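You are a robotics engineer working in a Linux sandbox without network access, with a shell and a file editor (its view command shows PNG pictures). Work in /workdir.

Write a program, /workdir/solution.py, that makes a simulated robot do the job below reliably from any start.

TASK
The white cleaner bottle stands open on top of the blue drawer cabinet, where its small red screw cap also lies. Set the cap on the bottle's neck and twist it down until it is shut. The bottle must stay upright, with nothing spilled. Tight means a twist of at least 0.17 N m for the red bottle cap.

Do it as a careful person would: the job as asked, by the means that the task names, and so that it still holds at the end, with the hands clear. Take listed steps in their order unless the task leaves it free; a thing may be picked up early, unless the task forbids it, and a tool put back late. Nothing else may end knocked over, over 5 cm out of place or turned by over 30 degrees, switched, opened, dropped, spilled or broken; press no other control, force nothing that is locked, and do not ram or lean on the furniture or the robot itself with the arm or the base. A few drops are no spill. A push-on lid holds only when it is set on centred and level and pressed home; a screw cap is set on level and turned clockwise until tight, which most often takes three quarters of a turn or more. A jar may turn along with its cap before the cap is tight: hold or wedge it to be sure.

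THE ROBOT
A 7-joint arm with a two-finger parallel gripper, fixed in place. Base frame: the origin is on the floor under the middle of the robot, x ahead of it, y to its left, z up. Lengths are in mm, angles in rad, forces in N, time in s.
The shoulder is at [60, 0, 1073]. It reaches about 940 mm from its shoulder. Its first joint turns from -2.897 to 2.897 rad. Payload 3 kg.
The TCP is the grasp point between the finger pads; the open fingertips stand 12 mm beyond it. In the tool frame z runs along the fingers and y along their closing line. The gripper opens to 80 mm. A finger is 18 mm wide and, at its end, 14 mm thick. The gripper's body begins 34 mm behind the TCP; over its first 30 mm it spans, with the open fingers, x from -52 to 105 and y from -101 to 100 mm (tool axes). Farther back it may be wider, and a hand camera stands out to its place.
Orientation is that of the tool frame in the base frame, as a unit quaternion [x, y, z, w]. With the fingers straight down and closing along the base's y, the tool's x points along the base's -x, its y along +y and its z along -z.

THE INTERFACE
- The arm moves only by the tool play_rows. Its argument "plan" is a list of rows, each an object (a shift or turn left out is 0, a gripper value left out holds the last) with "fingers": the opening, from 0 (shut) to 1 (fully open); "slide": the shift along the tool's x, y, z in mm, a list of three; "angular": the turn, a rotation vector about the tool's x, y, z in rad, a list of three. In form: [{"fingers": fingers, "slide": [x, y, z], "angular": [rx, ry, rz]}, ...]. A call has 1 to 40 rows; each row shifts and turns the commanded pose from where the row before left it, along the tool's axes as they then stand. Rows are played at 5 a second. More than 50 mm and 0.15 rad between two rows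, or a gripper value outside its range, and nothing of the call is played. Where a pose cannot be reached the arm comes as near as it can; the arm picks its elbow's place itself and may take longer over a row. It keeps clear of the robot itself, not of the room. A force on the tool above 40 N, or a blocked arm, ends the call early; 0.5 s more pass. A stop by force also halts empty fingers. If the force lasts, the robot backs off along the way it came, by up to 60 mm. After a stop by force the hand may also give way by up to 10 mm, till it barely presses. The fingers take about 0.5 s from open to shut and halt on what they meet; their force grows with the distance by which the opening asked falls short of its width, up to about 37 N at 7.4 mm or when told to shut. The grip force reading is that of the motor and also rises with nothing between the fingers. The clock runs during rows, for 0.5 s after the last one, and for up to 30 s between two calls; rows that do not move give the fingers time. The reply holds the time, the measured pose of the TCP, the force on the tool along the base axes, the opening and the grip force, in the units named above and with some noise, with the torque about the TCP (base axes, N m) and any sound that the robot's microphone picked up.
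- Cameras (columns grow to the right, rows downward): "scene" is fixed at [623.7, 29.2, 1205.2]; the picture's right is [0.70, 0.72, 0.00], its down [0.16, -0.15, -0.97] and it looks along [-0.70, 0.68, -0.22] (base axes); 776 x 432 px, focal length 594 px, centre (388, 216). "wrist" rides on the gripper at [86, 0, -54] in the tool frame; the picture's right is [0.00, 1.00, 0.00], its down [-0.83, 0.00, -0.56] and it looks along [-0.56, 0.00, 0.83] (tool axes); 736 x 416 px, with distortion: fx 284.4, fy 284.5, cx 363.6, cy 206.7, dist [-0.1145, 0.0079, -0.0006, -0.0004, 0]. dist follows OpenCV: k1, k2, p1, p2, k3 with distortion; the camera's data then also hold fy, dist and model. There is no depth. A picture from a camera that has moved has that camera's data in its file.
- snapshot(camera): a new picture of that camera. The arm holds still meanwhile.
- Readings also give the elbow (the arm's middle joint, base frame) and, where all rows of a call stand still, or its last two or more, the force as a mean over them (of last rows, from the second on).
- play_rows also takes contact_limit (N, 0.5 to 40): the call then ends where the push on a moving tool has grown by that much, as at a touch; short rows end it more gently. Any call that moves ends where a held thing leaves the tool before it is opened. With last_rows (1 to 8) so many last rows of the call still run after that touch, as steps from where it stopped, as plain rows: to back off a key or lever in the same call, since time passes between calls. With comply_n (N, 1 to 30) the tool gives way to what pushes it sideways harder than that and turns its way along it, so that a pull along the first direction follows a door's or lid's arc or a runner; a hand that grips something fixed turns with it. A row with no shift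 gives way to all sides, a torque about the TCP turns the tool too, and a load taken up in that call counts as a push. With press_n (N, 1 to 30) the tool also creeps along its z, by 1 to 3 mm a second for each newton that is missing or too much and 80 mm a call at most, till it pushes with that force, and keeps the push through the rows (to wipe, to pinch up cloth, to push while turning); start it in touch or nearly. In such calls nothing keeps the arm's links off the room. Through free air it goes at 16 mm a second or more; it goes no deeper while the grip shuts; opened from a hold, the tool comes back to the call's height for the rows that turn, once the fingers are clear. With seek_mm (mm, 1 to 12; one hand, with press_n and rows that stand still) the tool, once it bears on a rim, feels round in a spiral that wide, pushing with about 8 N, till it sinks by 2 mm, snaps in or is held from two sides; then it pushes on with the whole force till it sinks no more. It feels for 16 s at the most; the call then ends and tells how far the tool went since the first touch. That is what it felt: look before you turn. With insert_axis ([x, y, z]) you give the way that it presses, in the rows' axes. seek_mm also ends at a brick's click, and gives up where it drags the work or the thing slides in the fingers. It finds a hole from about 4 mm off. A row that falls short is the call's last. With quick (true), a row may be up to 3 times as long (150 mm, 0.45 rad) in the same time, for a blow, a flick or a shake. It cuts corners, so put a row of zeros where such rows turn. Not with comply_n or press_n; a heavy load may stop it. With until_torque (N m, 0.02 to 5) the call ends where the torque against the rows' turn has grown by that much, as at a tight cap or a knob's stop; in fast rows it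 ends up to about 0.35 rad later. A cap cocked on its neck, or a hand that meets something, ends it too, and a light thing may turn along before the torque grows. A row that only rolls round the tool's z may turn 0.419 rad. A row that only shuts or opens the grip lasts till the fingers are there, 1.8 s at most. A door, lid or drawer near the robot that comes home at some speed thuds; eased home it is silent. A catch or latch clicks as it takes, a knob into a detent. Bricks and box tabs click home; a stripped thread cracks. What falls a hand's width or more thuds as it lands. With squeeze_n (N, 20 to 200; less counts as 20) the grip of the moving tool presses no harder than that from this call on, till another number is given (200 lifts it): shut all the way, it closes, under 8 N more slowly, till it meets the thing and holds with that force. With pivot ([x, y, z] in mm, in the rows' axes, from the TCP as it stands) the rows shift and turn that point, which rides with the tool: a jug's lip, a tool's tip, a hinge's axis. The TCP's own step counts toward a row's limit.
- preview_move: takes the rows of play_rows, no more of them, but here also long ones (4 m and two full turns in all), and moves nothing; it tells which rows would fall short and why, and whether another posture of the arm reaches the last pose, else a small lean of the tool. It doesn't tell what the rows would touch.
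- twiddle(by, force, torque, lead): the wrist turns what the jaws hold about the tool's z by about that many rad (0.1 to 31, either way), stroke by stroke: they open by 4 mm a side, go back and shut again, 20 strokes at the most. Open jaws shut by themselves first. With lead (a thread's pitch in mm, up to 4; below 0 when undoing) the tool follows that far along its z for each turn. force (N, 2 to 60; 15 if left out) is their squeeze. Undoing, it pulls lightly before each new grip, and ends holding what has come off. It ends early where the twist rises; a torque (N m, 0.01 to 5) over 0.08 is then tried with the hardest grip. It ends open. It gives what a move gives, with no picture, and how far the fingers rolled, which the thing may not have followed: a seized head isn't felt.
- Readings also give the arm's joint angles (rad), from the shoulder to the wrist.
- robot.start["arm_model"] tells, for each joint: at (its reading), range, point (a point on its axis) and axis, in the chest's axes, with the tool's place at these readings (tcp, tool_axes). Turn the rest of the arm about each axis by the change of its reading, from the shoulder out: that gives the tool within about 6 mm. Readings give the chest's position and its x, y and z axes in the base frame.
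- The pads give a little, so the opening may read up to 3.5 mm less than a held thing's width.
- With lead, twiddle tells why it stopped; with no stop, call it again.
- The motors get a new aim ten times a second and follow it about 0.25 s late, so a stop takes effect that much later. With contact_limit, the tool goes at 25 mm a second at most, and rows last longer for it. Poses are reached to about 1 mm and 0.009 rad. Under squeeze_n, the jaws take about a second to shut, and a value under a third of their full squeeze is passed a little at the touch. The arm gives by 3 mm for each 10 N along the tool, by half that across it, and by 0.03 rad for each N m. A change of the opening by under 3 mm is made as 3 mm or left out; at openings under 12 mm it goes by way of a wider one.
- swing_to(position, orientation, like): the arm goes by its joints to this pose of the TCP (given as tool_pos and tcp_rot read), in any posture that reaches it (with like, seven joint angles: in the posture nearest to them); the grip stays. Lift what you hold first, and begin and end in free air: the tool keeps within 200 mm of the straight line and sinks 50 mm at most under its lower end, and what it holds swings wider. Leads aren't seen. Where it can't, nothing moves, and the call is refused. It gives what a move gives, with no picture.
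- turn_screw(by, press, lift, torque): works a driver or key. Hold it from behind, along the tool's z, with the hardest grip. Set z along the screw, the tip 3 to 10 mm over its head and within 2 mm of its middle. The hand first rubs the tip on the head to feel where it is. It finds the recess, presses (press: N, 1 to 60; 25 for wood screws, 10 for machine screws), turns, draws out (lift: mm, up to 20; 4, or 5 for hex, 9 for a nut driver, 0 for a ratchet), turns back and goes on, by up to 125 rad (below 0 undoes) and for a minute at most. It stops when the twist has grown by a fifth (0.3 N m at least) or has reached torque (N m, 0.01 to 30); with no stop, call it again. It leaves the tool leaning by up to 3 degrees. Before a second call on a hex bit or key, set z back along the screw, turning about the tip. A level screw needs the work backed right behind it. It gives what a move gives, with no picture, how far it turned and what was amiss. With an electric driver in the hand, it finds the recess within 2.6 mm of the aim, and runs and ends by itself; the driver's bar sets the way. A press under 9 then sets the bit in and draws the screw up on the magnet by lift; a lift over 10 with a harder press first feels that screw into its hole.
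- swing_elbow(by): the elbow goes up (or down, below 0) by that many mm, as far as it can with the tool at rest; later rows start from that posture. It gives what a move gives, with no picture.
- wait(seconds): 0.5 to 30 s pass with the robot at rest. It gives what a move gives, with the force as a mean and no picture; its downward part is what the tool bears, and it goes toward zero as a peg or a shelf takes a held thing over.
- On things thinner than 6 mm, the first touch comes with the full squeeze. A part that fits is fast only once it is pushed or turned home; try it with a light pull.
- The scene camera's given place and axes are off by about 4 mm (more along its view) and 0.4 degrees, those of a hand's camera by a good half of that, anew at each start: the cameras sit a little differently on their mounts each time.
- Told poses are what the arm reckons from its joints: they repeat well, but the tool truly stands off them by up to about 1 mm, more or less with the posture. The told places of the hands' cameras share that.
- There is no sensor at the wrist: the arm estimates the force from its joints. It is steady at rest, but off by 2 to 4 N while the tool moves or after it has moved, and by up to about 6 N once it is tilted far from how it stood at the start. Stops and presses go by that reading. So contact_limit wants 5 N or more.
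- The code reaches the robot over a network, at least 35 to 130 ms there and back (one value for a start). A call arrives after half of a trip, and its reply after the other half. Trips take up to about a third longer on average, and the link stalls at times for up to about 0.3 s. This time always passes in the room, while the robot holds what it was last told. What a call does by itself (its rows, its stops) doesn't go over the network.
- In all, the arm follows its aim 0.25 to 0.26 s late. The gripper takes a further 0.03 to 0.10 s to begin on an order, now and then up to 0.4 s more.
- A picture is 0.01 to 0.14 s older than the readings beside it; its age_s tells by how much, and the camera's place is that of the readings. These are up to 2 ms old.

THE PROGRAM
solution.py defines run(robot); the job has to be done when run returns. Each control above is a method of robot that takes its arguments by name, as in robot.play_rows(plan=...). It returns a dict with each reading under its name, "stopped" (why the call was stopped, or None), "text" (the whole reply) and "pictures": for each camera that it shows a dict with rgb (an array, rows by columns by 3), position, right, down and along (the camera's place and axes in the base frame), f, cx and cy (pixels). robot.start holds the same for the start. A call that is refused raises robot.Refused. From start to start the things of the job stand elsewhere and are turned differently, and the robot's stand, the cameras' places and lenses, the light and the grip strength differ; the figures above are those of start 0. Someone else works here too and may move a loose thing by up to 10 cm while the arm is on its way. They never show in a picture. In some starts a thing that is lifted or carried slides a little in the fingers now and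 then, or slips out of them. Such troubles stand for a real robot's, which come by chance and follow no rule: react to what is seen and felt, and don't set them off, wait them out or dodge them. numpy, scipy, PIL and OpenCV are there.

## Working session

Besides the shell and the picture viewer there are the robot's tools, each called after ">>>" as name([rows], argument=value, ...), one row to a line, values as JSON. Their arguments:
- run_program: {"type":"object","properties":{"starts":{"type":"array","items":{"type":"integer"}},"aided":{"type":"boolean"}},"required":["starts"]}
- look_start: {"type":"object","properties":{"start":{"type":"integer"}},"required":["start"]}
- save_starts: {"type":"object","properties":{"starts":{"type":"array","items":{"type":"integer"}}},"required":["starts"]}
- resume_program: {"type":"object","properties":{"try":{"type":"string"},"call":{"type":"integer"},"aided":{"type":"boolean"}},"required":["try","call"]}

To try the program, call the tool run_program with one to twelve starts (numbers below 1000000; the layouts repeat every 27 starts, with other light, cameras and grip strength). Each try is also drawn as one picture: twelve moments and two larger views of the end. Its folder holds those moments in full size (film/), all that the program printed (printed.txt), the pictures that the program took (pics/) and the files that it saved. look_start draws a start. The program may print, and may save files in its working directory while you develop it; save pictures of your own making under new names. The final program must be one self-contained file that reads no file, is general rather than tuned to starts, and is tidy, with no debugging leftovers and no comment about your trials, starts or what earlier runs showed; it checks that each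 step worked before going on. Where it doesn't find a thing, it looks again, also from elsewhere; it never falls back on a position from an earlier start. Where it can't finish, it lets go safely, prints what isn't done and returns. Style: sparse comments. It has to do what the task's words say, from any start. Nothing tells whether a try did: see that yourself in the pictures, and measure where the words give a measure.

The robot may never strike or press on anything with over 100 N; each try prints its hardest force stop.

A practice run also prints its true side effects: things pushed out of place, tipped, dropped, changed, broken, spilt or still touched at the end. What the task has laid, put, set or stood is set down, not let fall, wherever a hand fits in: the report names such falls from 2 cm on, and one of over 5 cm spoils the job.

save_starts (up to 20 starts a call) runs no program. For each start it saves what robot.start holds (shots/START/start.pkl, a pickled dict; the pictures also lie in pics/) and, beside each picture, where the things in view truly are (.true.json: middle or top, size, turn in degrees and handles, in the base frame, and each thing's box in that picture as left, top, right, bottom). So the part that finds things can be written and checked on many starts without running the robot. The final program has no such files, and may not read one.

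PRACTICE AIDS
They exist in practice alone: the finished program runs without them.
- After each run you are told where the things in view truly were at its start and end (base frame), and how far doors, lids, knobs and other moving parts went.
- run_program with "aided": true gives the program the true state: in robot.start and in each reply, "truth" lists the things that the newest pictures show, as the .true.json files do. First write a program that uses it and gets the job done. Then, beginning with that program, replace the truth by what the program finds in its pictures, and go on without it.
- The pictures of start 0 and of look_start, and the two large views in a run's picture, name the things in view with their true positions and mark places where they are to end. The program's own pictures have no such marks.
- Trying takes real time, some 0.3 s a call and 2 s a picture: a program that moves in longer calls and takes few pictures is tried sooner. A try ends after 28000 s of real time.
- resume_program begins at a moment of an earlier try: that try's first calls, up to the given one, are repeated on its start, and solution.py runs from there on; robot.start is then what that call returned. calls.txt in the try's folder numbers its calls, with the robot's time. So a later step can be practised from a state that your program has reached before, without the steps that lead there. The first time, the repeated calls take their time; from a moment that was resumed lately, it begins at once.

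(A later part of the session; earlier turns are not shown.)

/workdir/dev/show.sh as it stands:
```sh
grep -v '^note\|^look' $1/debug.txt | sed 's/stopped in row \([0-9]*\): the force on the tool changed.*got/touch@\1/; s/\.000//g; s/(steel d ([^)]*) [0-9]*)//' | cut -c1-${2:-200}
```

```bash
cd /workdir; sh dev/show.sh runs/020_start12 | sed -n '4,42p'; echo; sh dev/show.sh runs/020_start26 | sed -n '4,26p'; grep -n '^note\|^look\|^PIC' runs/020_start26/debug.txt | sed -n '22,44p' | cut -c1-170
```

```text
PIC 11.600 ([390.1, 436.9, 1024.6] 5.068 0.001) -1.005 ((cleaner (425 402 874) 0)  (red bot (410 665 808) 0))
PIC 14.700 ([390.5, 437.7, 1025.1] 4.069 -0.003) -0.002 ((cleaner (425 402 874) 0)  (red bot (410 665 808) 0))
PIC 17.800 ([390.8, 437.7, 1024.9] 3.062 0.002) 0.998 ((cleaner (425 402 874) 0)  (red bot (410 665 808) 0))
dish [394.66, 512.09, 850.0] 0.244
grasp option 17.809 ([409.72, 666.01, 815.76] 5.329 -0.244) 29.282 (3.876 1.400)
PIC 24.600 ([410.3, 666.0, 998.9] 5.330 -0.246) -1.173 ((cleaner (425 402 874) 0) (red bot (410 665 808) 0) )
dish [394.66, 506.43, 850.0] 0.241
PIC 31.300 ([410.7, 666.3, 860.5] 5.330 -0.240) -1.201 ((cleaner (425 402 874) 0) (red bot (410 665 808) 0) )
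PIC 34.100 ([410.4, 665.5, 816.1] 5.330 -0.240) -1.210 ((cleaner (425 402 874) 0) (red bot (410 665 808) 0) )
PIC 36 ([410.4, 665.8, 816.1] 5.330 -0.247) -1.213 ((cleaner (425 402 874) 0) (red bot (411 665 809) 0) )
held [-0.493, -0.691, 8.864, -0.247] [-0.018, -0.013, 0.013, 0.0] -0.120 0.195 [-0.581, 2.63, 0.0]
PIC 43 ([423.2, 401.9, 1000.0] 3.878 -0.246) 0.141 ((cleaner (425 402 874) 0) (red bot (424 402 993) 0) )
hold ([-0.722, 0.749, -0.085, -0.023] 0.324 34)
PIC 44.400 ([421.9, 401.2, 981.7] 3.873 -0.274) 0.161 ((cleaner (425 402 874) 0) (red bot (423 401 975) 2) )
hold ([-0.284, -0.236, 0.006, 0.006] 0.320 34)
PIC 45.900 ([423.3, 401.6, 969.6] 3.874 -0.269) 0.168 ((cleaner (425 402 874) 0) (red bot (424 401 963) 1) )
hold ([-0.972, -0.118, 0.915, 0.031] 0.268 35)
settle [-0.057, 0.188, 0.175] 0.005 -0.002 0.001
STOP 49.700 [422.3, 400.5, 963.2] touch@7 () (0.880 0.044 -0.042 2.402 -0.045 0.457 0.134)
touch 0 0 22.885 [0.24, 0.03, 22.89] (1.300 -0.900 -0.300) touch@7
settle [-0.715, -0.541, 0.075] -0.002 0.005 -0.006
settle [0.485, 0.259, 0.675] 0.005 -0 0.002
settle [-1.015, 0.159, -0.225] -0.003 -0.001 0.003
settle [0.285, 0.559, 0.175] 0.005 -0 0.002
settle [-0.015, -1.141, -0.325] -0.003 0 0.001
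STOP 60.500 [421.4, 399.2, 963.2] touch@5 () (0.873 0.040 -0.037 2.407 -0.051 0.457 0.148)
touch 1 0 22.875 [-0.65, -1.32, 22.87] (0.100 -1.200 1) touch@5
settle [0.101, 0.418, 0.575] 0.004 -0.001 -0.009
settle [-0.299, -0.582, 0.075] -0.003 0.001 0.005
settle [-0.099, 0.218, 0.275] 0.003 0.002 -0.004
STOP 68.500 [423.4, 402.0, 962.9] touch@7 () (0.867 0.047 -0.030 2.398 -0.059 0.454 0.152)
touch -1 0 22.597 [1.39, 1.5, 22.6] (0.200 -0.600 1.900) touch@7
settle [-0.827, -0.27, 0.375] 0.003 0.001 0.003
settle [0.173, -0.17, -0.325] -0.008 -0.003 -0.002
STOP 74.700 [423.2, 399.9, 963.1] touch@6 () (0.862 0.042 -0.026 2.405 -0.061 0.449 0.159)
touch 0 1 22.809 [1.22, -0.6, 22.81] (1 -0.600 0.400) touch@6
settle [-0.486, -0.354, 0.475] 0.001 -0.004 0.001
settle [-0.286, -0.154, 0.675] 0 0.004 -0.003
STOP 81 [422.0, 401.9, 963.2] touch@6 () (0.859 0.045 -0.019 2.395 -0.047 0.468 0.145)

PIC 19.700 ([201.8, 732.0, 1025.6] 5.523 0) -1.236 ((cleaner (216 797 874) 0) (red bot (199 720 808) 0) )
PIC 22.600 ([198.9, 732.2, 1025.3] 4.523 -0.001) -0.271 ((cleaner (216 797 874) 0) (red bot (199 720 808) 0) )
PIC 25.600 ([201.1, 731.5, 1025.1] 3.526 -0.002) 0.688 ((cleaner (216 797 874) 0) (red bot (199 720 808) 0) )
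dish [315.82, 815.23, 850.0] 0.209
grasp option 21.292 ([196.58, 720.61, 816.4] 4.525 -0.349) 16.440 (5.522 1.900)
PIC 30.200 ([196.3, 720.2, 1000.8] 4.523 -0.353) -0.450 ((cleaner (216 797 874) 0) (red bot (199 720 808) 0) )
dish [319.82, 819.23, 850.0] 0.210
PIC 36.800 ([196.8, 719.8, 860.3] 4.521 -0.345) -0.576 ((cleaner (216 797 874) 0) (red bot (199 720 808) 0) )
PIC 39.600 ([196.6, 720.5, 816.7] 4.522 -0.344) -0.613 ((cleaner (216 797 874) 0) (red bot (199 720 808) 0) )
PIC 45.600 ([232.7, 724.5, 1090.4] 3.579 -0.002) 0.623 ((cleaner (216 797 874) 0) (red bot (199 720 808) 0) )
dish [315.82, 819.23, 850.0] 0.231
grasp option 21.327 ([196.76, 720.56, 816.4] 4.525 -0.349) 16.393 (5.522 1.900)
PIC 50.100 ([196.8, 721.0, 999.6] 4.523 -0.347) -0.452 ((cleaner (216 797 874) 0) (red bot (199 720 808) 0) )
dish [311.82, 819.23, 850.0] 0.209
PIC 56.800 ([196.0, 719.9, 862.5] 4.521 -0.347) -0.579 ((cleaner (216 797 874) 0) (red bot (199 720 808) 0) )
PIC 59.700 ([197.5, 720.5, 816.1] 4.521 -0.347) -0.611 ((cleaner (216 797 874) 0) (red bot (199 720 808) 0) )
PIC 65.800 ([233.1, 724.2, 1089.8] 3.581 -0.001) 0.627 ((cleaner (216 797 874) 0) (red bot (199 720 808) 0) )
dish [311.82, 819.23, 850.0] 0.231
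grasp option 21.660 ([196.92, 720.97, 816.4] 4.525 -0.349) 15.958 (5.522 1.900)
PIC 70.300 ([196.4, 721.4, 1000.2] 4.528 -0.347) -0.449 ((cleaner (216 797 874) 0) (red bot (199 720 808) 0) )
dish [311.82, 819.23, 850.0] 0.210
PIC 77 ([196.5, 721.7, 860.6] 4.527 -0.347) -0.574 ((cleaner (216 797 874) 0) (red bot (199 720 808) 0) )
PIC 79.800 ([196.2, 720.4, 815.8] 4.519 -0.347) -0.606 ((cleaner (216 797 874) 0) (red bot (199 720 808) 0) )
22:look [-1.065, -1.472, -3.968, -0.005, 0.001, -0.0] [196.58, 720.61, 807.49] [213.75, 798.24, 931.1]
25:PIC 30.200 ([196.3, 720.2, 1000.8] 4.523 -0.353) -0.450 ((cleaner (216.000 797.000 874.000) 0) (red bot (199.000 720.000 808.000) 0) (steel d (319.000 820.000 825.000)
26:note (15.000 16.000) ([197.0, 720.67, 807.49] 72 0.426 0.138) [196.58, 720.61, 807.49]
27:note (14.800 2.000) ([214.28, 798.57, 931.1] 39 -0.073 0.122) [213.75, 798.24, 931.1]
28:look [-0.919, -1.43, -4.091, -0.005, 0.001, -0.0] [196.68, 720.61, 807.69] [213.8, 798.24, 931.25]
30:PIC 36.800 ([196.8, 719.8, 860.3] 4.521 -0.345) -0.576 ((cleaner (216.000 797.000 874.000) 0) (red bot (199.000 720.000 808.000) 0) (steel d (319.000 820.000 825.000) 
31:note (15.000 16.000) ([196.82, 720.15, 807.69] 72 0.220 0.466) [196.68, 720.61, 807.69]
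32:look [-0.741, -1.272, -4.25, -0.004, 0.0, -0.001] [196.71, 720.61, 807.51] [213.7, 798.29, 931.33]
33:PIC 39.600 ([196.6, 720.5, 816.7] 4.522 -0.344) -0.613 ((cleaner (216.000 797.000 874.000) 0) (red bot (199.000 720.000 808.000) 0) (steel d (319.000 820.000 825.000) 
34:note (15.000 16.000) None [196.71, 720.61, 807.51]
35:look [-0.741, -1.272, -4.25, -0.004, 0.0, -0.001] [196.71, 720.61, 807.51] [213.7, 798.29, 931.33]
36:PIC 45.600 ([232.7, 724.5, 1090.4] 3.579 -0.002) 0.623 ((cleaner (216.000 797.000 874.000) 0) (red bot (199.000 720.000 808.000) 0) (steel d (319.000 820.000 825.000) 
37:note (15.000 16.000) ([196.67, 720.5, 808.0] 72 0.549 0.253) None
38:note (14.800 2.000) ([213.27, 797.92, 931.33] 39 -0.301 0.105) [213.7, 798.29, 931.33]
39:look [-0.647, -1.191, -4.168, -0.004, 0.0, -0.001] [196.76, 720.56, 808.0] [213.57, 798.23, 931.41]
42:PIC 50.100 ([196.8, 721.0, 999.6] 4.523 -0.347) -0.452 ((cleaner (216.000 797.000 874.000) 0) (red bot (199.000 720.000 808.000) 0) (steel d (319.000 820.000 825.000) 
43:note (15.000 16.000) ([197.0, 720.42, 808.0] 72 0.469 0.157) [196.76, 720.56, 808.0]
44:note (14.800 2.000) ([214.18, 798.55, 931.41] 39 -0.112 0.092) [213.57, 798.23, 931.41]
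45:look [-0.595, -1.138, -4.126, -0.004, -0.0, -0.001] [196.96, 720.6, 807.83] [213.62, 798.19, 931.51]
47:PIC 56.800 ([196.0, 719.9, 862.5] 4.521 -0.347) -0.579 ((cleaner (216.000 797.000 874.000) 0) (red bot (199.000 720.000 808.000) 0) (steel d (319.000 820.000 825.000) 
48:note (15.000 16.000) ([196.85, 720.6, 807.83] 72 0.227 0.492) [196.96, 720.6, 807.83]
49:look [-0.638, -1.143, -4.134, -0.004, 0.0, -0.001] [196.93, 720.61, 807.81] [213.65, 798.19, 931.51]
50:PIC 59.700 ([197.5, 720.5, 816.1] 4.521 -0.347) -0.611 ((cleaner (216.000 797.000 874.000) 0) (red bot (199.000 720.000 808.000) 0) (steel d (319.000 820.000 825.000) 
```

```bash
cd /workdir && ls && wc -l dev/*.py && cat dev/p_head.py dev/p_vis.py
```

```text
__pycache__
dev
pics
runs
shots
solution.py
start0
   26 dev/cam.py
   15 dev/data.py
   25 dev/e1.py
   10 dev/e10.py
   19 dev/e2.py
   32 dev/e3.py
   28 dev/e4.py
   28 dev/e5.py
   13 dev/e6.py
   17 dev/e7.py
    8 dev/e8.py
    9 dev/e9.py
   43 dev/lib.py
  101 dev/p_arm.py
   26 dev/p_dbg.py
  100 dev/p_fit.py
   63 dev/p_head.py
  476 dev/p_job.py
  164 dev/p_vis.py
   13 dev/sheet.py
   29 dev/t1.py
   20 dev/t2.py
   21 dev/t3.py
   24 dev/t4.py
   16 dev/top.py
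  124 dev/vis.py
 1450 total
"""Sets the red screw cap on the cleaner bottle and twists it tight. Lengths in mm, base frame."""
import collections
import itertools

import cv2
import numpy as np
from scipy import ndimage
from scipy.optimize import least_squares
from scipy.spatial.transform import Rotation

UP = np.array([0.0, 0.0, 1.0])
SHOULDER = np.array([60.0, 0.0, 1073.0])
MAST = np.array([-150.0, 170.0])

TOP = 800.0
CABINET = np.array([516.0, 616.0])
HOUSING = np.array([143.0, 363.0])  # its corner from the cabinet's middle; it runs left and back

# (radius, height) of the round things, and the level of their middles
CAP, CAP_LEVEL = (15.0, 16.0), TOP + 8
RING, RING_LEVEL = (14.8, 2.0), TOP + 131
BOTTLE = (28.0, 148.0)
DISH = (46.0, 50.0)

# Heights of the cap's middle over the ring, and of the TCP over the cap's middle
ON_RIM, SHUT, GRIP = 24.5, 12.5, 6.0
TRAVEL = TOP + 200
OPEN = 0.6

WRISTS = np.arange(-3.2, 1.55, 0.1)
TILTS = np.radians([0, -8, 8, -14, 14, -20, 20, -25, 28, 36])
PECKS = [(0, 0), (1, 0), (-1, 0), (0, 1), (0, -1), (2, 0), (-2, 0), (1.3, 1.1), (-1.3, -1.1), (1.3, -1.1), (-1.3, 1.1)]
STROKE = 1.9
FREE_TURN = 3.3
PRESS = 35.0
TIGHT = 0.2


def unit(vector):
    return vector / np.linalg.norm(vector, axis=-1, keepdims=True)


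def turn(vector):
    return Rotation.from_rotvec(vector).as_matrix()


def block(xs, ys, zs, spacing=9.0):
    """Points on the surface of a box."""
    axes = [np.linspace(low, high, int((high - low) / spacing) + 2) for low, high in (xs, ys, zs)]
    points = np.array(list(itertools.product(*axes)))
    return points[((points == points.min(0)) | (points == points.max(0))).any(1)]


def circle(centre, axis, radius, count=72):
    u = unit(np.cross(axis, np.eye(3)[np.argmin(abs(axis))]))
    angles = np.linspace(0, 2 * np.pi, count, endpoint=False)[:, None]
    return centre + radius * (np.cos(angles) * u + np.sin(angles) * np.cross(axis, u))


def fingers(gap):
    """Outline points of the two fingers in the tool frame."""
    one = np.vstack([block((-10, 10), (0, 15), (-10, 12)), block((-11, 11), (8, 32), (-34, -26))]) + [0, gap / 2, 0]
    return one, one * [1, -1, 1]


class View:
    """A white-balanced picture. `mount` corrects the told camera pose: a shift and a turn in its axes."""

    def __init__(self, picture, mount):
        self.mount = mount
        self.focal = np.array([picture["f"], picture.get("fy", picture["f"])], float)
        self.middle = np.array([picture["cx"], picture["cy"]], float)
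        self.dist = np.asarray(picture.get("dist", np.zeros(5)), float)
        self.told_place = np.asarray(picture["position"], float)
        axes = np.column_stack([picture["right"], picture["down"], picture["along"]])
        self.told_axes = Rotation.from_matrix(axes).as_matrix()
        rgb = np.array(picture["rgb"], np.float32)
        pixels = rgb[::4, ::4].reshape(-1, 3)
        rgb *= 200.0 / np.median(pixels[pixels.min(1) >= np.percentile(pixels.min(1), 65)], 0)
        self.light = np.log(rgb.max(2) + 10)
        self.red = rgb[..., 0] - rgb[..., 1:].mean(2) - np.maximum(rgb[..., 1] - rgb[..., 2], 0)
        self.blue = rgb[..., 2] - rgb[..., 0]
        self.hidden = np.zeros(self.red.shape, np.uint8)

    def pose(self, mount=None):
        mount = self.mount if mount is None else mount
        return self.told_place + self.told_axes @ mount[:3], self.told_axes @ turn(mount[3:])

    def warp(self, xy):
        k1, k2, p1, p2, k3 = self.dist
        x, y = xy[..., 0], xy[..., 1]
        r2 = x * x + y * y
        gain = 1 + r2 * (k1 + r2 * (k2 + r2 * k3))
        return np.stack([x * gain + 2 * p1 * x * y + p2 * (r2 + 2 * x * x),
                         y * gain + p1 * (r2 + 2 * y * y) + 2 * p2 * x * y], -1)

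    def project(self, points):
        place, axes = self.pose()
        local = (points - place) @ axes
        xy = local[..., :2] / np.maximum(local[..., 2:], 1e-3)
        return self.middle + self.focal * self.warp(xy / np.maximum(np.linalg.norm(xy, axis=-1, keepdims=True) / 2, 1))

    def rays(self, pixels):
        seen = (pixels - self.middle) / self.focal
        xy = seen.copy()
        for _ in range(25):
            xy = np.clip(xy + seen - self.warp(xy), -2, 2)
        return np.concatenate([xy, np.ones_like(xy[..., :1])], -1)

    def mask(self, points, border):
        """The part of the picture that a convex thing covers."""
        hull = cv2.convexHull(self.project(points).round().astype(np.int32))
        covered = cv2.fillConvexPoly(np.zeros_like(self.hidden), hull, 1)
        return cv2.polylines(covered, [hull], True, 1, 2 * border)

    def sample(self, image, pixels):
        """Values at the pixels; NaN outside the picture and behind the fingers."""
        image = np.where(self.hidden, np.nan, image)
        return ndimage.map_coordinates(image, [pixels[..., 1], pixels[..., 0]], order=1, cval=np.nan)


def grid(middle, angle, size, step, level):
    u, v = np.meshgrid(*[np.arange(-side / 2, side / 2 + 0.1, step) for side in size])
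    return np.stack([u, v, np.zeros_like(u)], -1) @ turn(angle * UP).T + [middle[0], middle[1], level]


def mean_seen(layers):
    layers = np.array(layers)
    return np.nansum(layers, 0) / np.maximum(np.isfinite(layers).sum(0), 1)


class Cabinet:
    """The cabinet's top, fitted as a bright rectangle round `inside`; the cloth marks its front."""

    def __init__(self, views, inside):
        step = 4.0
        points = grid(inside, 0.0, (1500, 1500), step, TOP)
        slopes = mean_seen([np.gradient(ndimage.gaussian_filter(view.sample(view.light, view.project(points)), 1.0))
                            for view in views]).astype(np.float32)
        slopes /= np.maximum(np.hypot(*slopes), 0.012)
        count = len(points)
        half_u, half_v = (CABINET / 2 / step).round().astype(int)
        centre = count // 2
        window = np.s_[centre - half_v:centre + half_v, centre - half_u:centre + half_u]
        self.score = -np.inf
        for degrees in range(180):
            matrix = cv2.getRotationMatrix2D((centre, centre), degrees, 1.0)
            along_y, along_x = (cv2.warpAffine(slope, matrix, (count, count)) for slope in slopes)
            cos, sin = matrix[0, :2]
            along_u, along_v = cos * along_x + sin * along_y, cos * along_y - sin * along_x
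            sides = cv2.blur(along_u * abs(along_u), (3, 2 * half_v))
            ends = cv2.blur(along_v * abs(along_v), (2 * half_u, 3))
            score = (np.roll(sides, half_u, 1) - np.roll(sides, -half_u, 1)
                     + np.roll(ends, half_v, 0) - np.roll(ends, -half_v, 0))[window] / 4
            if score.max() > self.score:
                row, column = np.unravel_index(score.argmax(), score.shape)
                self.score, self.angle = score.max(), np.radians(degrees)
                self.middle = points[centre, centre] + turn(self.angle * UP) @ [column - half_u, row - half_v, 0] * step
        top = grid(self.middle, self.angle, CABINET - 40, 8.0, TOP)
        cloth = mean_seen([view.sample(view.blue, view.project(top)) > 40 for view in views])
        if cloth[len(top) // 2:].sum() > cloth[:len(top) // 2].sum():
            self.angle += np.pi
        self.axes = turn(self.angle * UP)

    def local(self, points):
        return ((points - self.middle) @ self.axes)[..., :2]

    def housing_distance(self, points):
        outside = (self.local(points) - HOUSING) * [1, -1]
        return np.linalg.norm(np.maximum(outside, 0), axis=-1) + np.minimum(outside.max(-1), 0)

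    def holds(self, points, margin=0.0):
        return (abs(self.local(points)) <= CABINET / 2 - margin).all(-1)

    def spot(self, views, images, level, bands, step, margin):
        """Where on a level a round pattern of (inner, outer, weight) bands fits best, and how well."""
        points = grid(self.middle, self.angle, CABINET + 60, step, level)
        reach = int(bands[-1][1] / step) + 1
        radius = np.hypot(*np.mgrid[-reach:reach + 1, -reach:reach + 1]) * step
        scores = []
        for view, image in zip(views, images):
            layer = view.sample(image, view.project(points)).astype(np.float32)
            seen, values = np.isfinite(layer).astype(np.float32), np.nan_to_num(layer)
            scores.append(np.zeros_like(values))
            for inner, outer, weight in bands:
                kernel = ((radius >= inner) & (radius <= outer)).astype(np.float32)
                share, total = (cv2.filter2D(part, -1, kernel / kernel.sum()) for part in (seen, values))
                scores[-1] += np.where(share > 0.5, weight * total / np.maximum(share, 0.5), np.nan)
        score = np.where(self.holds(points, margin), mean_seen(scores), 0)
        return points.reshape(-1, 3)[score.argmax()], score.max()

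    def spot_cap(self, views):
        images = [np.clip(view.red, 0, 80) for view in views]
        return self.spot(views, images, CAP_LEVEL, [(0, 14, 1), (26, 34, -1)], 2.0, -5)

    def spot_ring(self, views, cap):
        images = [np.clip(view.red, 0, 50) for view in views]
        if cap is not None:
            images = [np.where(view.mask(rims(cap, UP, CAP), 5), np.nan, image) for view, image in zip(views, images)]
        return self.spot(views, images, RING_LEVEL, [(0, 7, -1), (11, 17, 1), (22, 28, -1)], 2.0, 0)

    def spot_dish(self, views):
        top = grid(self.middle, self.angle, CABINET, 20.0, TOP)
        levels = [np.nanpercentile(np.append(view.sample(view.light, view.project(top)), 0), 60) for view in views]
        images = [np.clip(level - view.light, 0.1, 0.5) for level, view in zip(levels, views)]
        return self.spot(views, images, TOP + DISH[1], [(0, 44, 1), (50, 62, -1)], 4.0, 30)


def rims(centre, axis, size):
    return np.vstack([circle(centre + side * size[1] / 2 * axis, axis, size[0]) for side in (-1, 1)])


def cap_guesses(view):
    """Red patches that could be the cap lying on the cabinet, each with a measure of doubt."""
    red = cv2.GaussianBlur(view.red, (0, 0), 0.7)
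    labels, _ = ndimage.label(red > 14, np.ones((3, 3)))
    for index, box in enumerate(ndimage.find_objects(labels), 1):
        patch = np.where(labels[box] == index, red[box], 0)
        pixels = (np.argwhere(patch > max(14, 0.3 * patch.max()))[:, ::-1] + [box[1].start, box[0].start]).astype(np.float32)
        if len(pixels) < 8 or patch.max() < 45:
            continue
        ray = view.told_axes @ view.rays(pixels.mean(0))
        centre = view.told_place + ray * (CAP_LEVEL - view.told_place[2]) / min(ray[2], -1e-3)
        if np.linalg.norm((centre - SHOULDER)[:2]) < 950:
            expected = cv2.contourArea(outline(view, centre, UP, CAP)[0].astype(np.float32))
            solid = len(pixels) / (cv2.contourArea(cv2.convexHull(pixels)) + 1)
            yield abs(np.log(len(pixels) / (1.15 * expected + 1))) + 2 * max(0.95 - solid, 0) + (patch.max() < 80), centre
```

```bash
cd /workdir && cat dev/p_fit.py dev/p_arm.py dev/p_dbg.py dev/build.sh dev/show.sh
```

```text
def outline(view, centre, axis, size, count=72):
    """Pixels along a cylinder's outline, their outward normals, and how far each faces its foot."""
    hull = cv2.convexHull(view.project(rims(centre, axis, size)).astype(np.float32))[:, 0].astype(float)
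    hull = np.vstack([hull, hull[:1]])
    length = np.r_[0, np.cumsum(np.linalg.norm(np.diff(hull, axis=0), axis=1))]
    at = np.linspace(0, length[-1], count, endpoint=False)
    points = np.column_stack([np.interp(at, length, hull[:, i]) for i in (0, 1)])
    along = np.roll(points, -1, 0) - np.roll(points, 1, 0) + 1e-9
    normals = unit(np.column_stack([along[:, 1], -along[:, 0]]))
    normals *= 1 if np.sum(normals * (points - points.mean(0))) > 0 else -1
    return points, normals, normals @ unit(view.project(centre - axis) - view.project(centre) + 1e-9)


def best_shift(view, points, normals, reach):
    """The shift that lays an outline on the border of a red patch."""
    shifts = np.mgrid[-reach:reach + 1, -reach:reach + 1].reshape(2, -1).T
    inner, outer = (view.sample(np.clip(view.red, 0, 60), points + side * normals + shifts[:, None]) for side in (-1.5, 1.5))
    return shifts[np.nansum(inner - outer, 1).argmax()]


def red_edges(view, points, normals, reach):
    """Normals, in camera axes, of the planes that touch a red patch near the given outline."""
    steps = np.arange(-reach - 2, reach + 2.01, 0.25)
    profile = view.sample(view.red, points[:, None] + steps[:, None] * normals[:, None])
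    fall = -4 * ndimage.gaussian_filter1d(np.nan_to_num(profile), 3.0, axis=1, order=1)
    fall[:, :8] = fall[:, -8:] = 0
    peak, strength = fall.argmax(1), fall.max(1)
    weight = np.clip(fall - strength[:, None] / 2, 0, None) * (abs(np.arange(len(steps)) - peak[:, None]) <= 8)
    found = points + normals * ((weight * steps).sum(1) / (weight.sum(1) + 1e-9))[:, None]
    good = (strength > 4) & np.isfinite(profile).all(1) & (abs(steps[peak]) < reach)
    found, normals = found[good], normals[good]
    planes = unit(np.cross(view.rays(found + normals[:, ::-1] * [-1, 1]), view.rays(found)))
    return planes * np.sign(np.sum(planes * view.rays(found + 3 * normals), 1))[:, None]


def misfit(view, planes, centre, axis, size, border=None, mount=None):
    """How far a cylinder sticks out beyond each plane, less the even border that blur adds."""
    place, axes = view.pose(mount)
    normals = planes @ axes.T
    lean = np.minimum(abs(normals @ axis), 1)
    offsets = normals @ (centre - place) + size[0] * np.sqrt(1 - lean ** 2) + size[1] / 2 * lean
    return offsets - (offsets.mean() if border is None else border)


Fit = collections.namedtuple("Fit", "values planes border error")


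def trace(view, model, start, spread, size, reach=12, facing=(-1.1, 1.1), border=None):
    """Fits a red cylinder's outline; `model` turns the values into its centre and axis."""
    values = start = np.asarray(start, float)
    for width in (4.0, 3.0, 2.5):
        points, normals, faces = outline(view, *model(values), size)
        used = (faces > facing[0]) & (faces < facing[1])
        points, normals = points[used], normals[used]
        planes = red_edges(view, points + best_shift(view, points, normals, reach), normals, width)
        if len(planes) < max(0.3 * len(points), 8):
            return None
        values = least_squares(lambda v: np.r_[misfit(view, planes, *model(v), size, border), 0.4 * (v - start) / spread],
                               values, loss="soft_l1", f_scale=0.2).x
        reach = 0
    offsets = misfit(view, planes, *model(values), size, 0.0)
    pixel = np.linalg.norm(model(values)[0] - view.told_place) / view.focal[0]
    error = np.percentile(abs(offsets - offsets.mean()), 75) / pixel + max(abs(offsets.mean()) / pixel - 2, 0)
    return Fit(values, planes, offsets.mean(), error)


def trace_upright(view, centre, size, **options):
    if size == RING:
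        options["facing"] = (-0.15, 1.1)
    fit = trace(view, lambda xy: (np.r_[xy, centre[2]], UP), centre[:2], 50.0, size, **options)
    return fit._replace(values=np.r_[fit.values, centre[2]]) if fit and fit.error < 1.0 else None


class Thing:
    """The cap or the bottle's ring in one resting place, with the outlines seen of it there."""

    def __init__(self, size, level, centre):
        self.size, self.level, self.centre = size, level, centre
        self.sightings = []


def adjust(mount, things):
    """Refines the hand camera's mount and the places of the things from all their outlines."""
    def residuals(values):
        parts = [values[:3] / 2.5, values[3:6] / 0.005]
        for thing, centre in zip(things, values[6:].reshape(-1, 3)):
            parts.append([centre[2] - thing.level])
            for view, planes in thing.sightings:
                noise = 0.0015 * np.linalg.norm(thing.centre - view.told_place)
                offsets = misfit(view, planes, centre, UP, thing.size, mount=values[:6])
                parts.append(np.arcsinh(offsets / noise) * np.sqrt(8 / len(planes)))
        return np.concatenate(parts)

    values = least_squares(residuals, np.concatenate([mount] + [thing.centre for thing in things]),
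                           x_scale="jac", max_nfev=25).x
    mount[:] = values[:6]
    for thing, centre in zip(things, values[6:].reshape(-1, 3)):
        thing.centre = centre


def azimuth(point):
    """Bearing from the shoulder, with the cut on the side away from the mast."""
    angle = np.arctan2(point[1] - SHOULDER[1], point[0] - SHOULDER[0])
    return (angle + np.pi / 2) % (2 * np.pi) - np.pi / 2


def bearing(angle):
    return np.array([np.cos(angle), np.sin(angle), 0.0])


def yaw_for(point, wrist):
    """Yaw that puts the last joint near `wrist`; at 0 the camera is on the robot's side."""
    return azimuth(point) + np.pi - wrist


def attitude(yaw, tilt=0.0):
    """Fingers down, closing line level; a positive tilt raises the camera."""
    return turn(yaw * UP) @ np.diag([1.0, -1.0, -1.0]) @ turn([0.0, tilt, 0.0])


class Arm:
    """Poses are (place, yaw, tilt); the yaw is unwrapped, so it also tells the way round."""

    def __init__(self, robot):
        self.robot = robot
        self.state = robot.start

    @property
    def place(self):
        return np.array(self.state["tool_pos"], float)

    @property
    def axes(self):
        return Rotation.from_quat(self.state["tcp_rot"]).as_matrix()

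    @property
    def pose(self):
        axes = self.axes
        yaw = np.arctan2(axes[0, 1], -axes[1, 1])
        near = yaw_for(self.place, self.state["joint angles"][6])
        return self.place, near + (yaw - near + np.pi) % (2 * np.pi) - np.pi, np.arcsin(axes[2, 0])

    @property
    def load(self):
        return self.state["wrist_force"][2]

    @property
    def holding(self):
        return 24 < self.state["finger_gap"] < 34

    def rows(self, poses, step=35.0, swing=0.13):
        rows, last, axes = [], self.pose, self.axes
        for pose in poses:
            shift = pose[0] - last[0]
            angle = np.hypot(pose[1] - last[1], pose[2] - last[2])
            count = int(max(np.linalg.norm(shift) / step, angle / swing)) + 1
            for part in np.arange(1, count + 1) / count:
                after = attitude(last[1] + part * (pose[1] - last[1]), last[2] + part * (pose[2] - last[2]))
                rows.append({"slide": (shift / count @ axes).tolist(),
                             "angular": Rotation.from_matrix(axes.T @ after).as_rotvec().tolist()})
                axes = after
            last = pose
        return rows

    def play(self, rows, **options):
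        """Returns whether all rows ran in full."""
        for first in range(0, len(rows), 40):
            self.state = self.robot.play_rows(plan=rows[first:first + 40], **options)
            if self.state["stopped"] or "out of reach" in self.state["text"]:
                return False
        return True

    def move(self, *poses, step=35.0, **options):
        return self.play(self.rows(poses, step) + [{}], **options)

    def settle(self, pose):
        """Corrects the place, always arriving from above so that the joints' play stays the same."""
        for _ in range(5):
            self.move(at_level(pose, pose[0][2] + 4), pose, step=3.0)
            debug("settle", self.place - pose[0], self.pose[1] - pose[1], self.pose[2] - pose[2], self.axes[2, 1])
            if np.linalg.norm((pose[0] - self.place)[:2]) < 0.35:
                break

    def grip(self, opening, **options):
        self.play([{"fingers": opening}, {}], **options)

    def wait(self, seconds):
        self.state = self.robot.wait(seconds=seconds)

    def can_reach(self, *poses):
        return "would fall short" not in self.robot.preview_move(plan=self.rows(poses, 200.0, 0.8))

    def leave_mast(self):
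        """If the forearm lies behind the robot's mast, takes the hand round the mast's inner side."""
        elbow, wrist = np.array(self.robot.start["arm_model"]["point"])[3:5, :2]
        along, offset = unit(wrist - elbow), MAST - elbow
        if along @ offset > 0 and along[0] * offset[1] - along[1] * offset[0] < 55:
            self.move(*[(np.r_[MAST, 1190] + 190 * bearing(angle), 3.7, 0.0)
                        for angle in np.radians(np.arange(135, 391, 22.5))])


_log = open("debug.txt", "w")
def debug(*items):
    def fmt(x):
        if isinstance(x, np.ndarray): return str(np.round(x, 3 if abs(x).max(initial=0) < 10 else 2).tolist())
        if isinstance(x, (float, np.floating)): return f"{x:.3f}"
        if isinstance(x, (tuple, list)): return "(" + " ".join(map(fmt, x)) + ")"
        return str(x)
    _log.write(" ".join(map(fmt, items)) + "\n"); _log.flush()
_play = Arm.play
def _logged(self, rows, **options):
    done = _play(self, rows, **options)
    if not done: debug("STOP", self.state["t"], self.place, self.state["stopped"], [l[:150] for l in self.state["text"].split("\n") if "reach" in l], self.state["joint angles"])
    return done
Arm.play = _logged
_snap = Job.snapshot
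def _snapped(self):
    r = self.robot.snapshot(camera="wrist")
    class R:
        def snapshot(s, camera): return r
    real, self.robot = self.robot, R()
    view = _snap(self); self.robot = real
    debug("PIC", self.arm.state["t"], self.arm.pose, self.arm.state["joint angles"][6], [(t["name"][:7], t["centre"], t.get("tilt")) for t in r.get("truth", []) if t["name"] in ("cleaner bottle", "red bottle cap", "steel dish")])
    return view
Job.snapshot = _snapped
cd /workdir; cat dev/p_head.py dev/p_vis.py dev/p_fit.py dev/p_arm.py dev/p_job.py dev/p_dbg.py > solution.py; python -m pyflakes solution.py 2>/dev/null; python -m py_compile solution.py
grep -v '^note\|^look' $1/debug.txt | sed 's/stopped in row \([0-9]*\): the force on the tool changed.*got/touch@\1/; s/\.000//g; s/(steel d ([^)]*) [0-9]*)//' | cut -c1-${2:-200}
```

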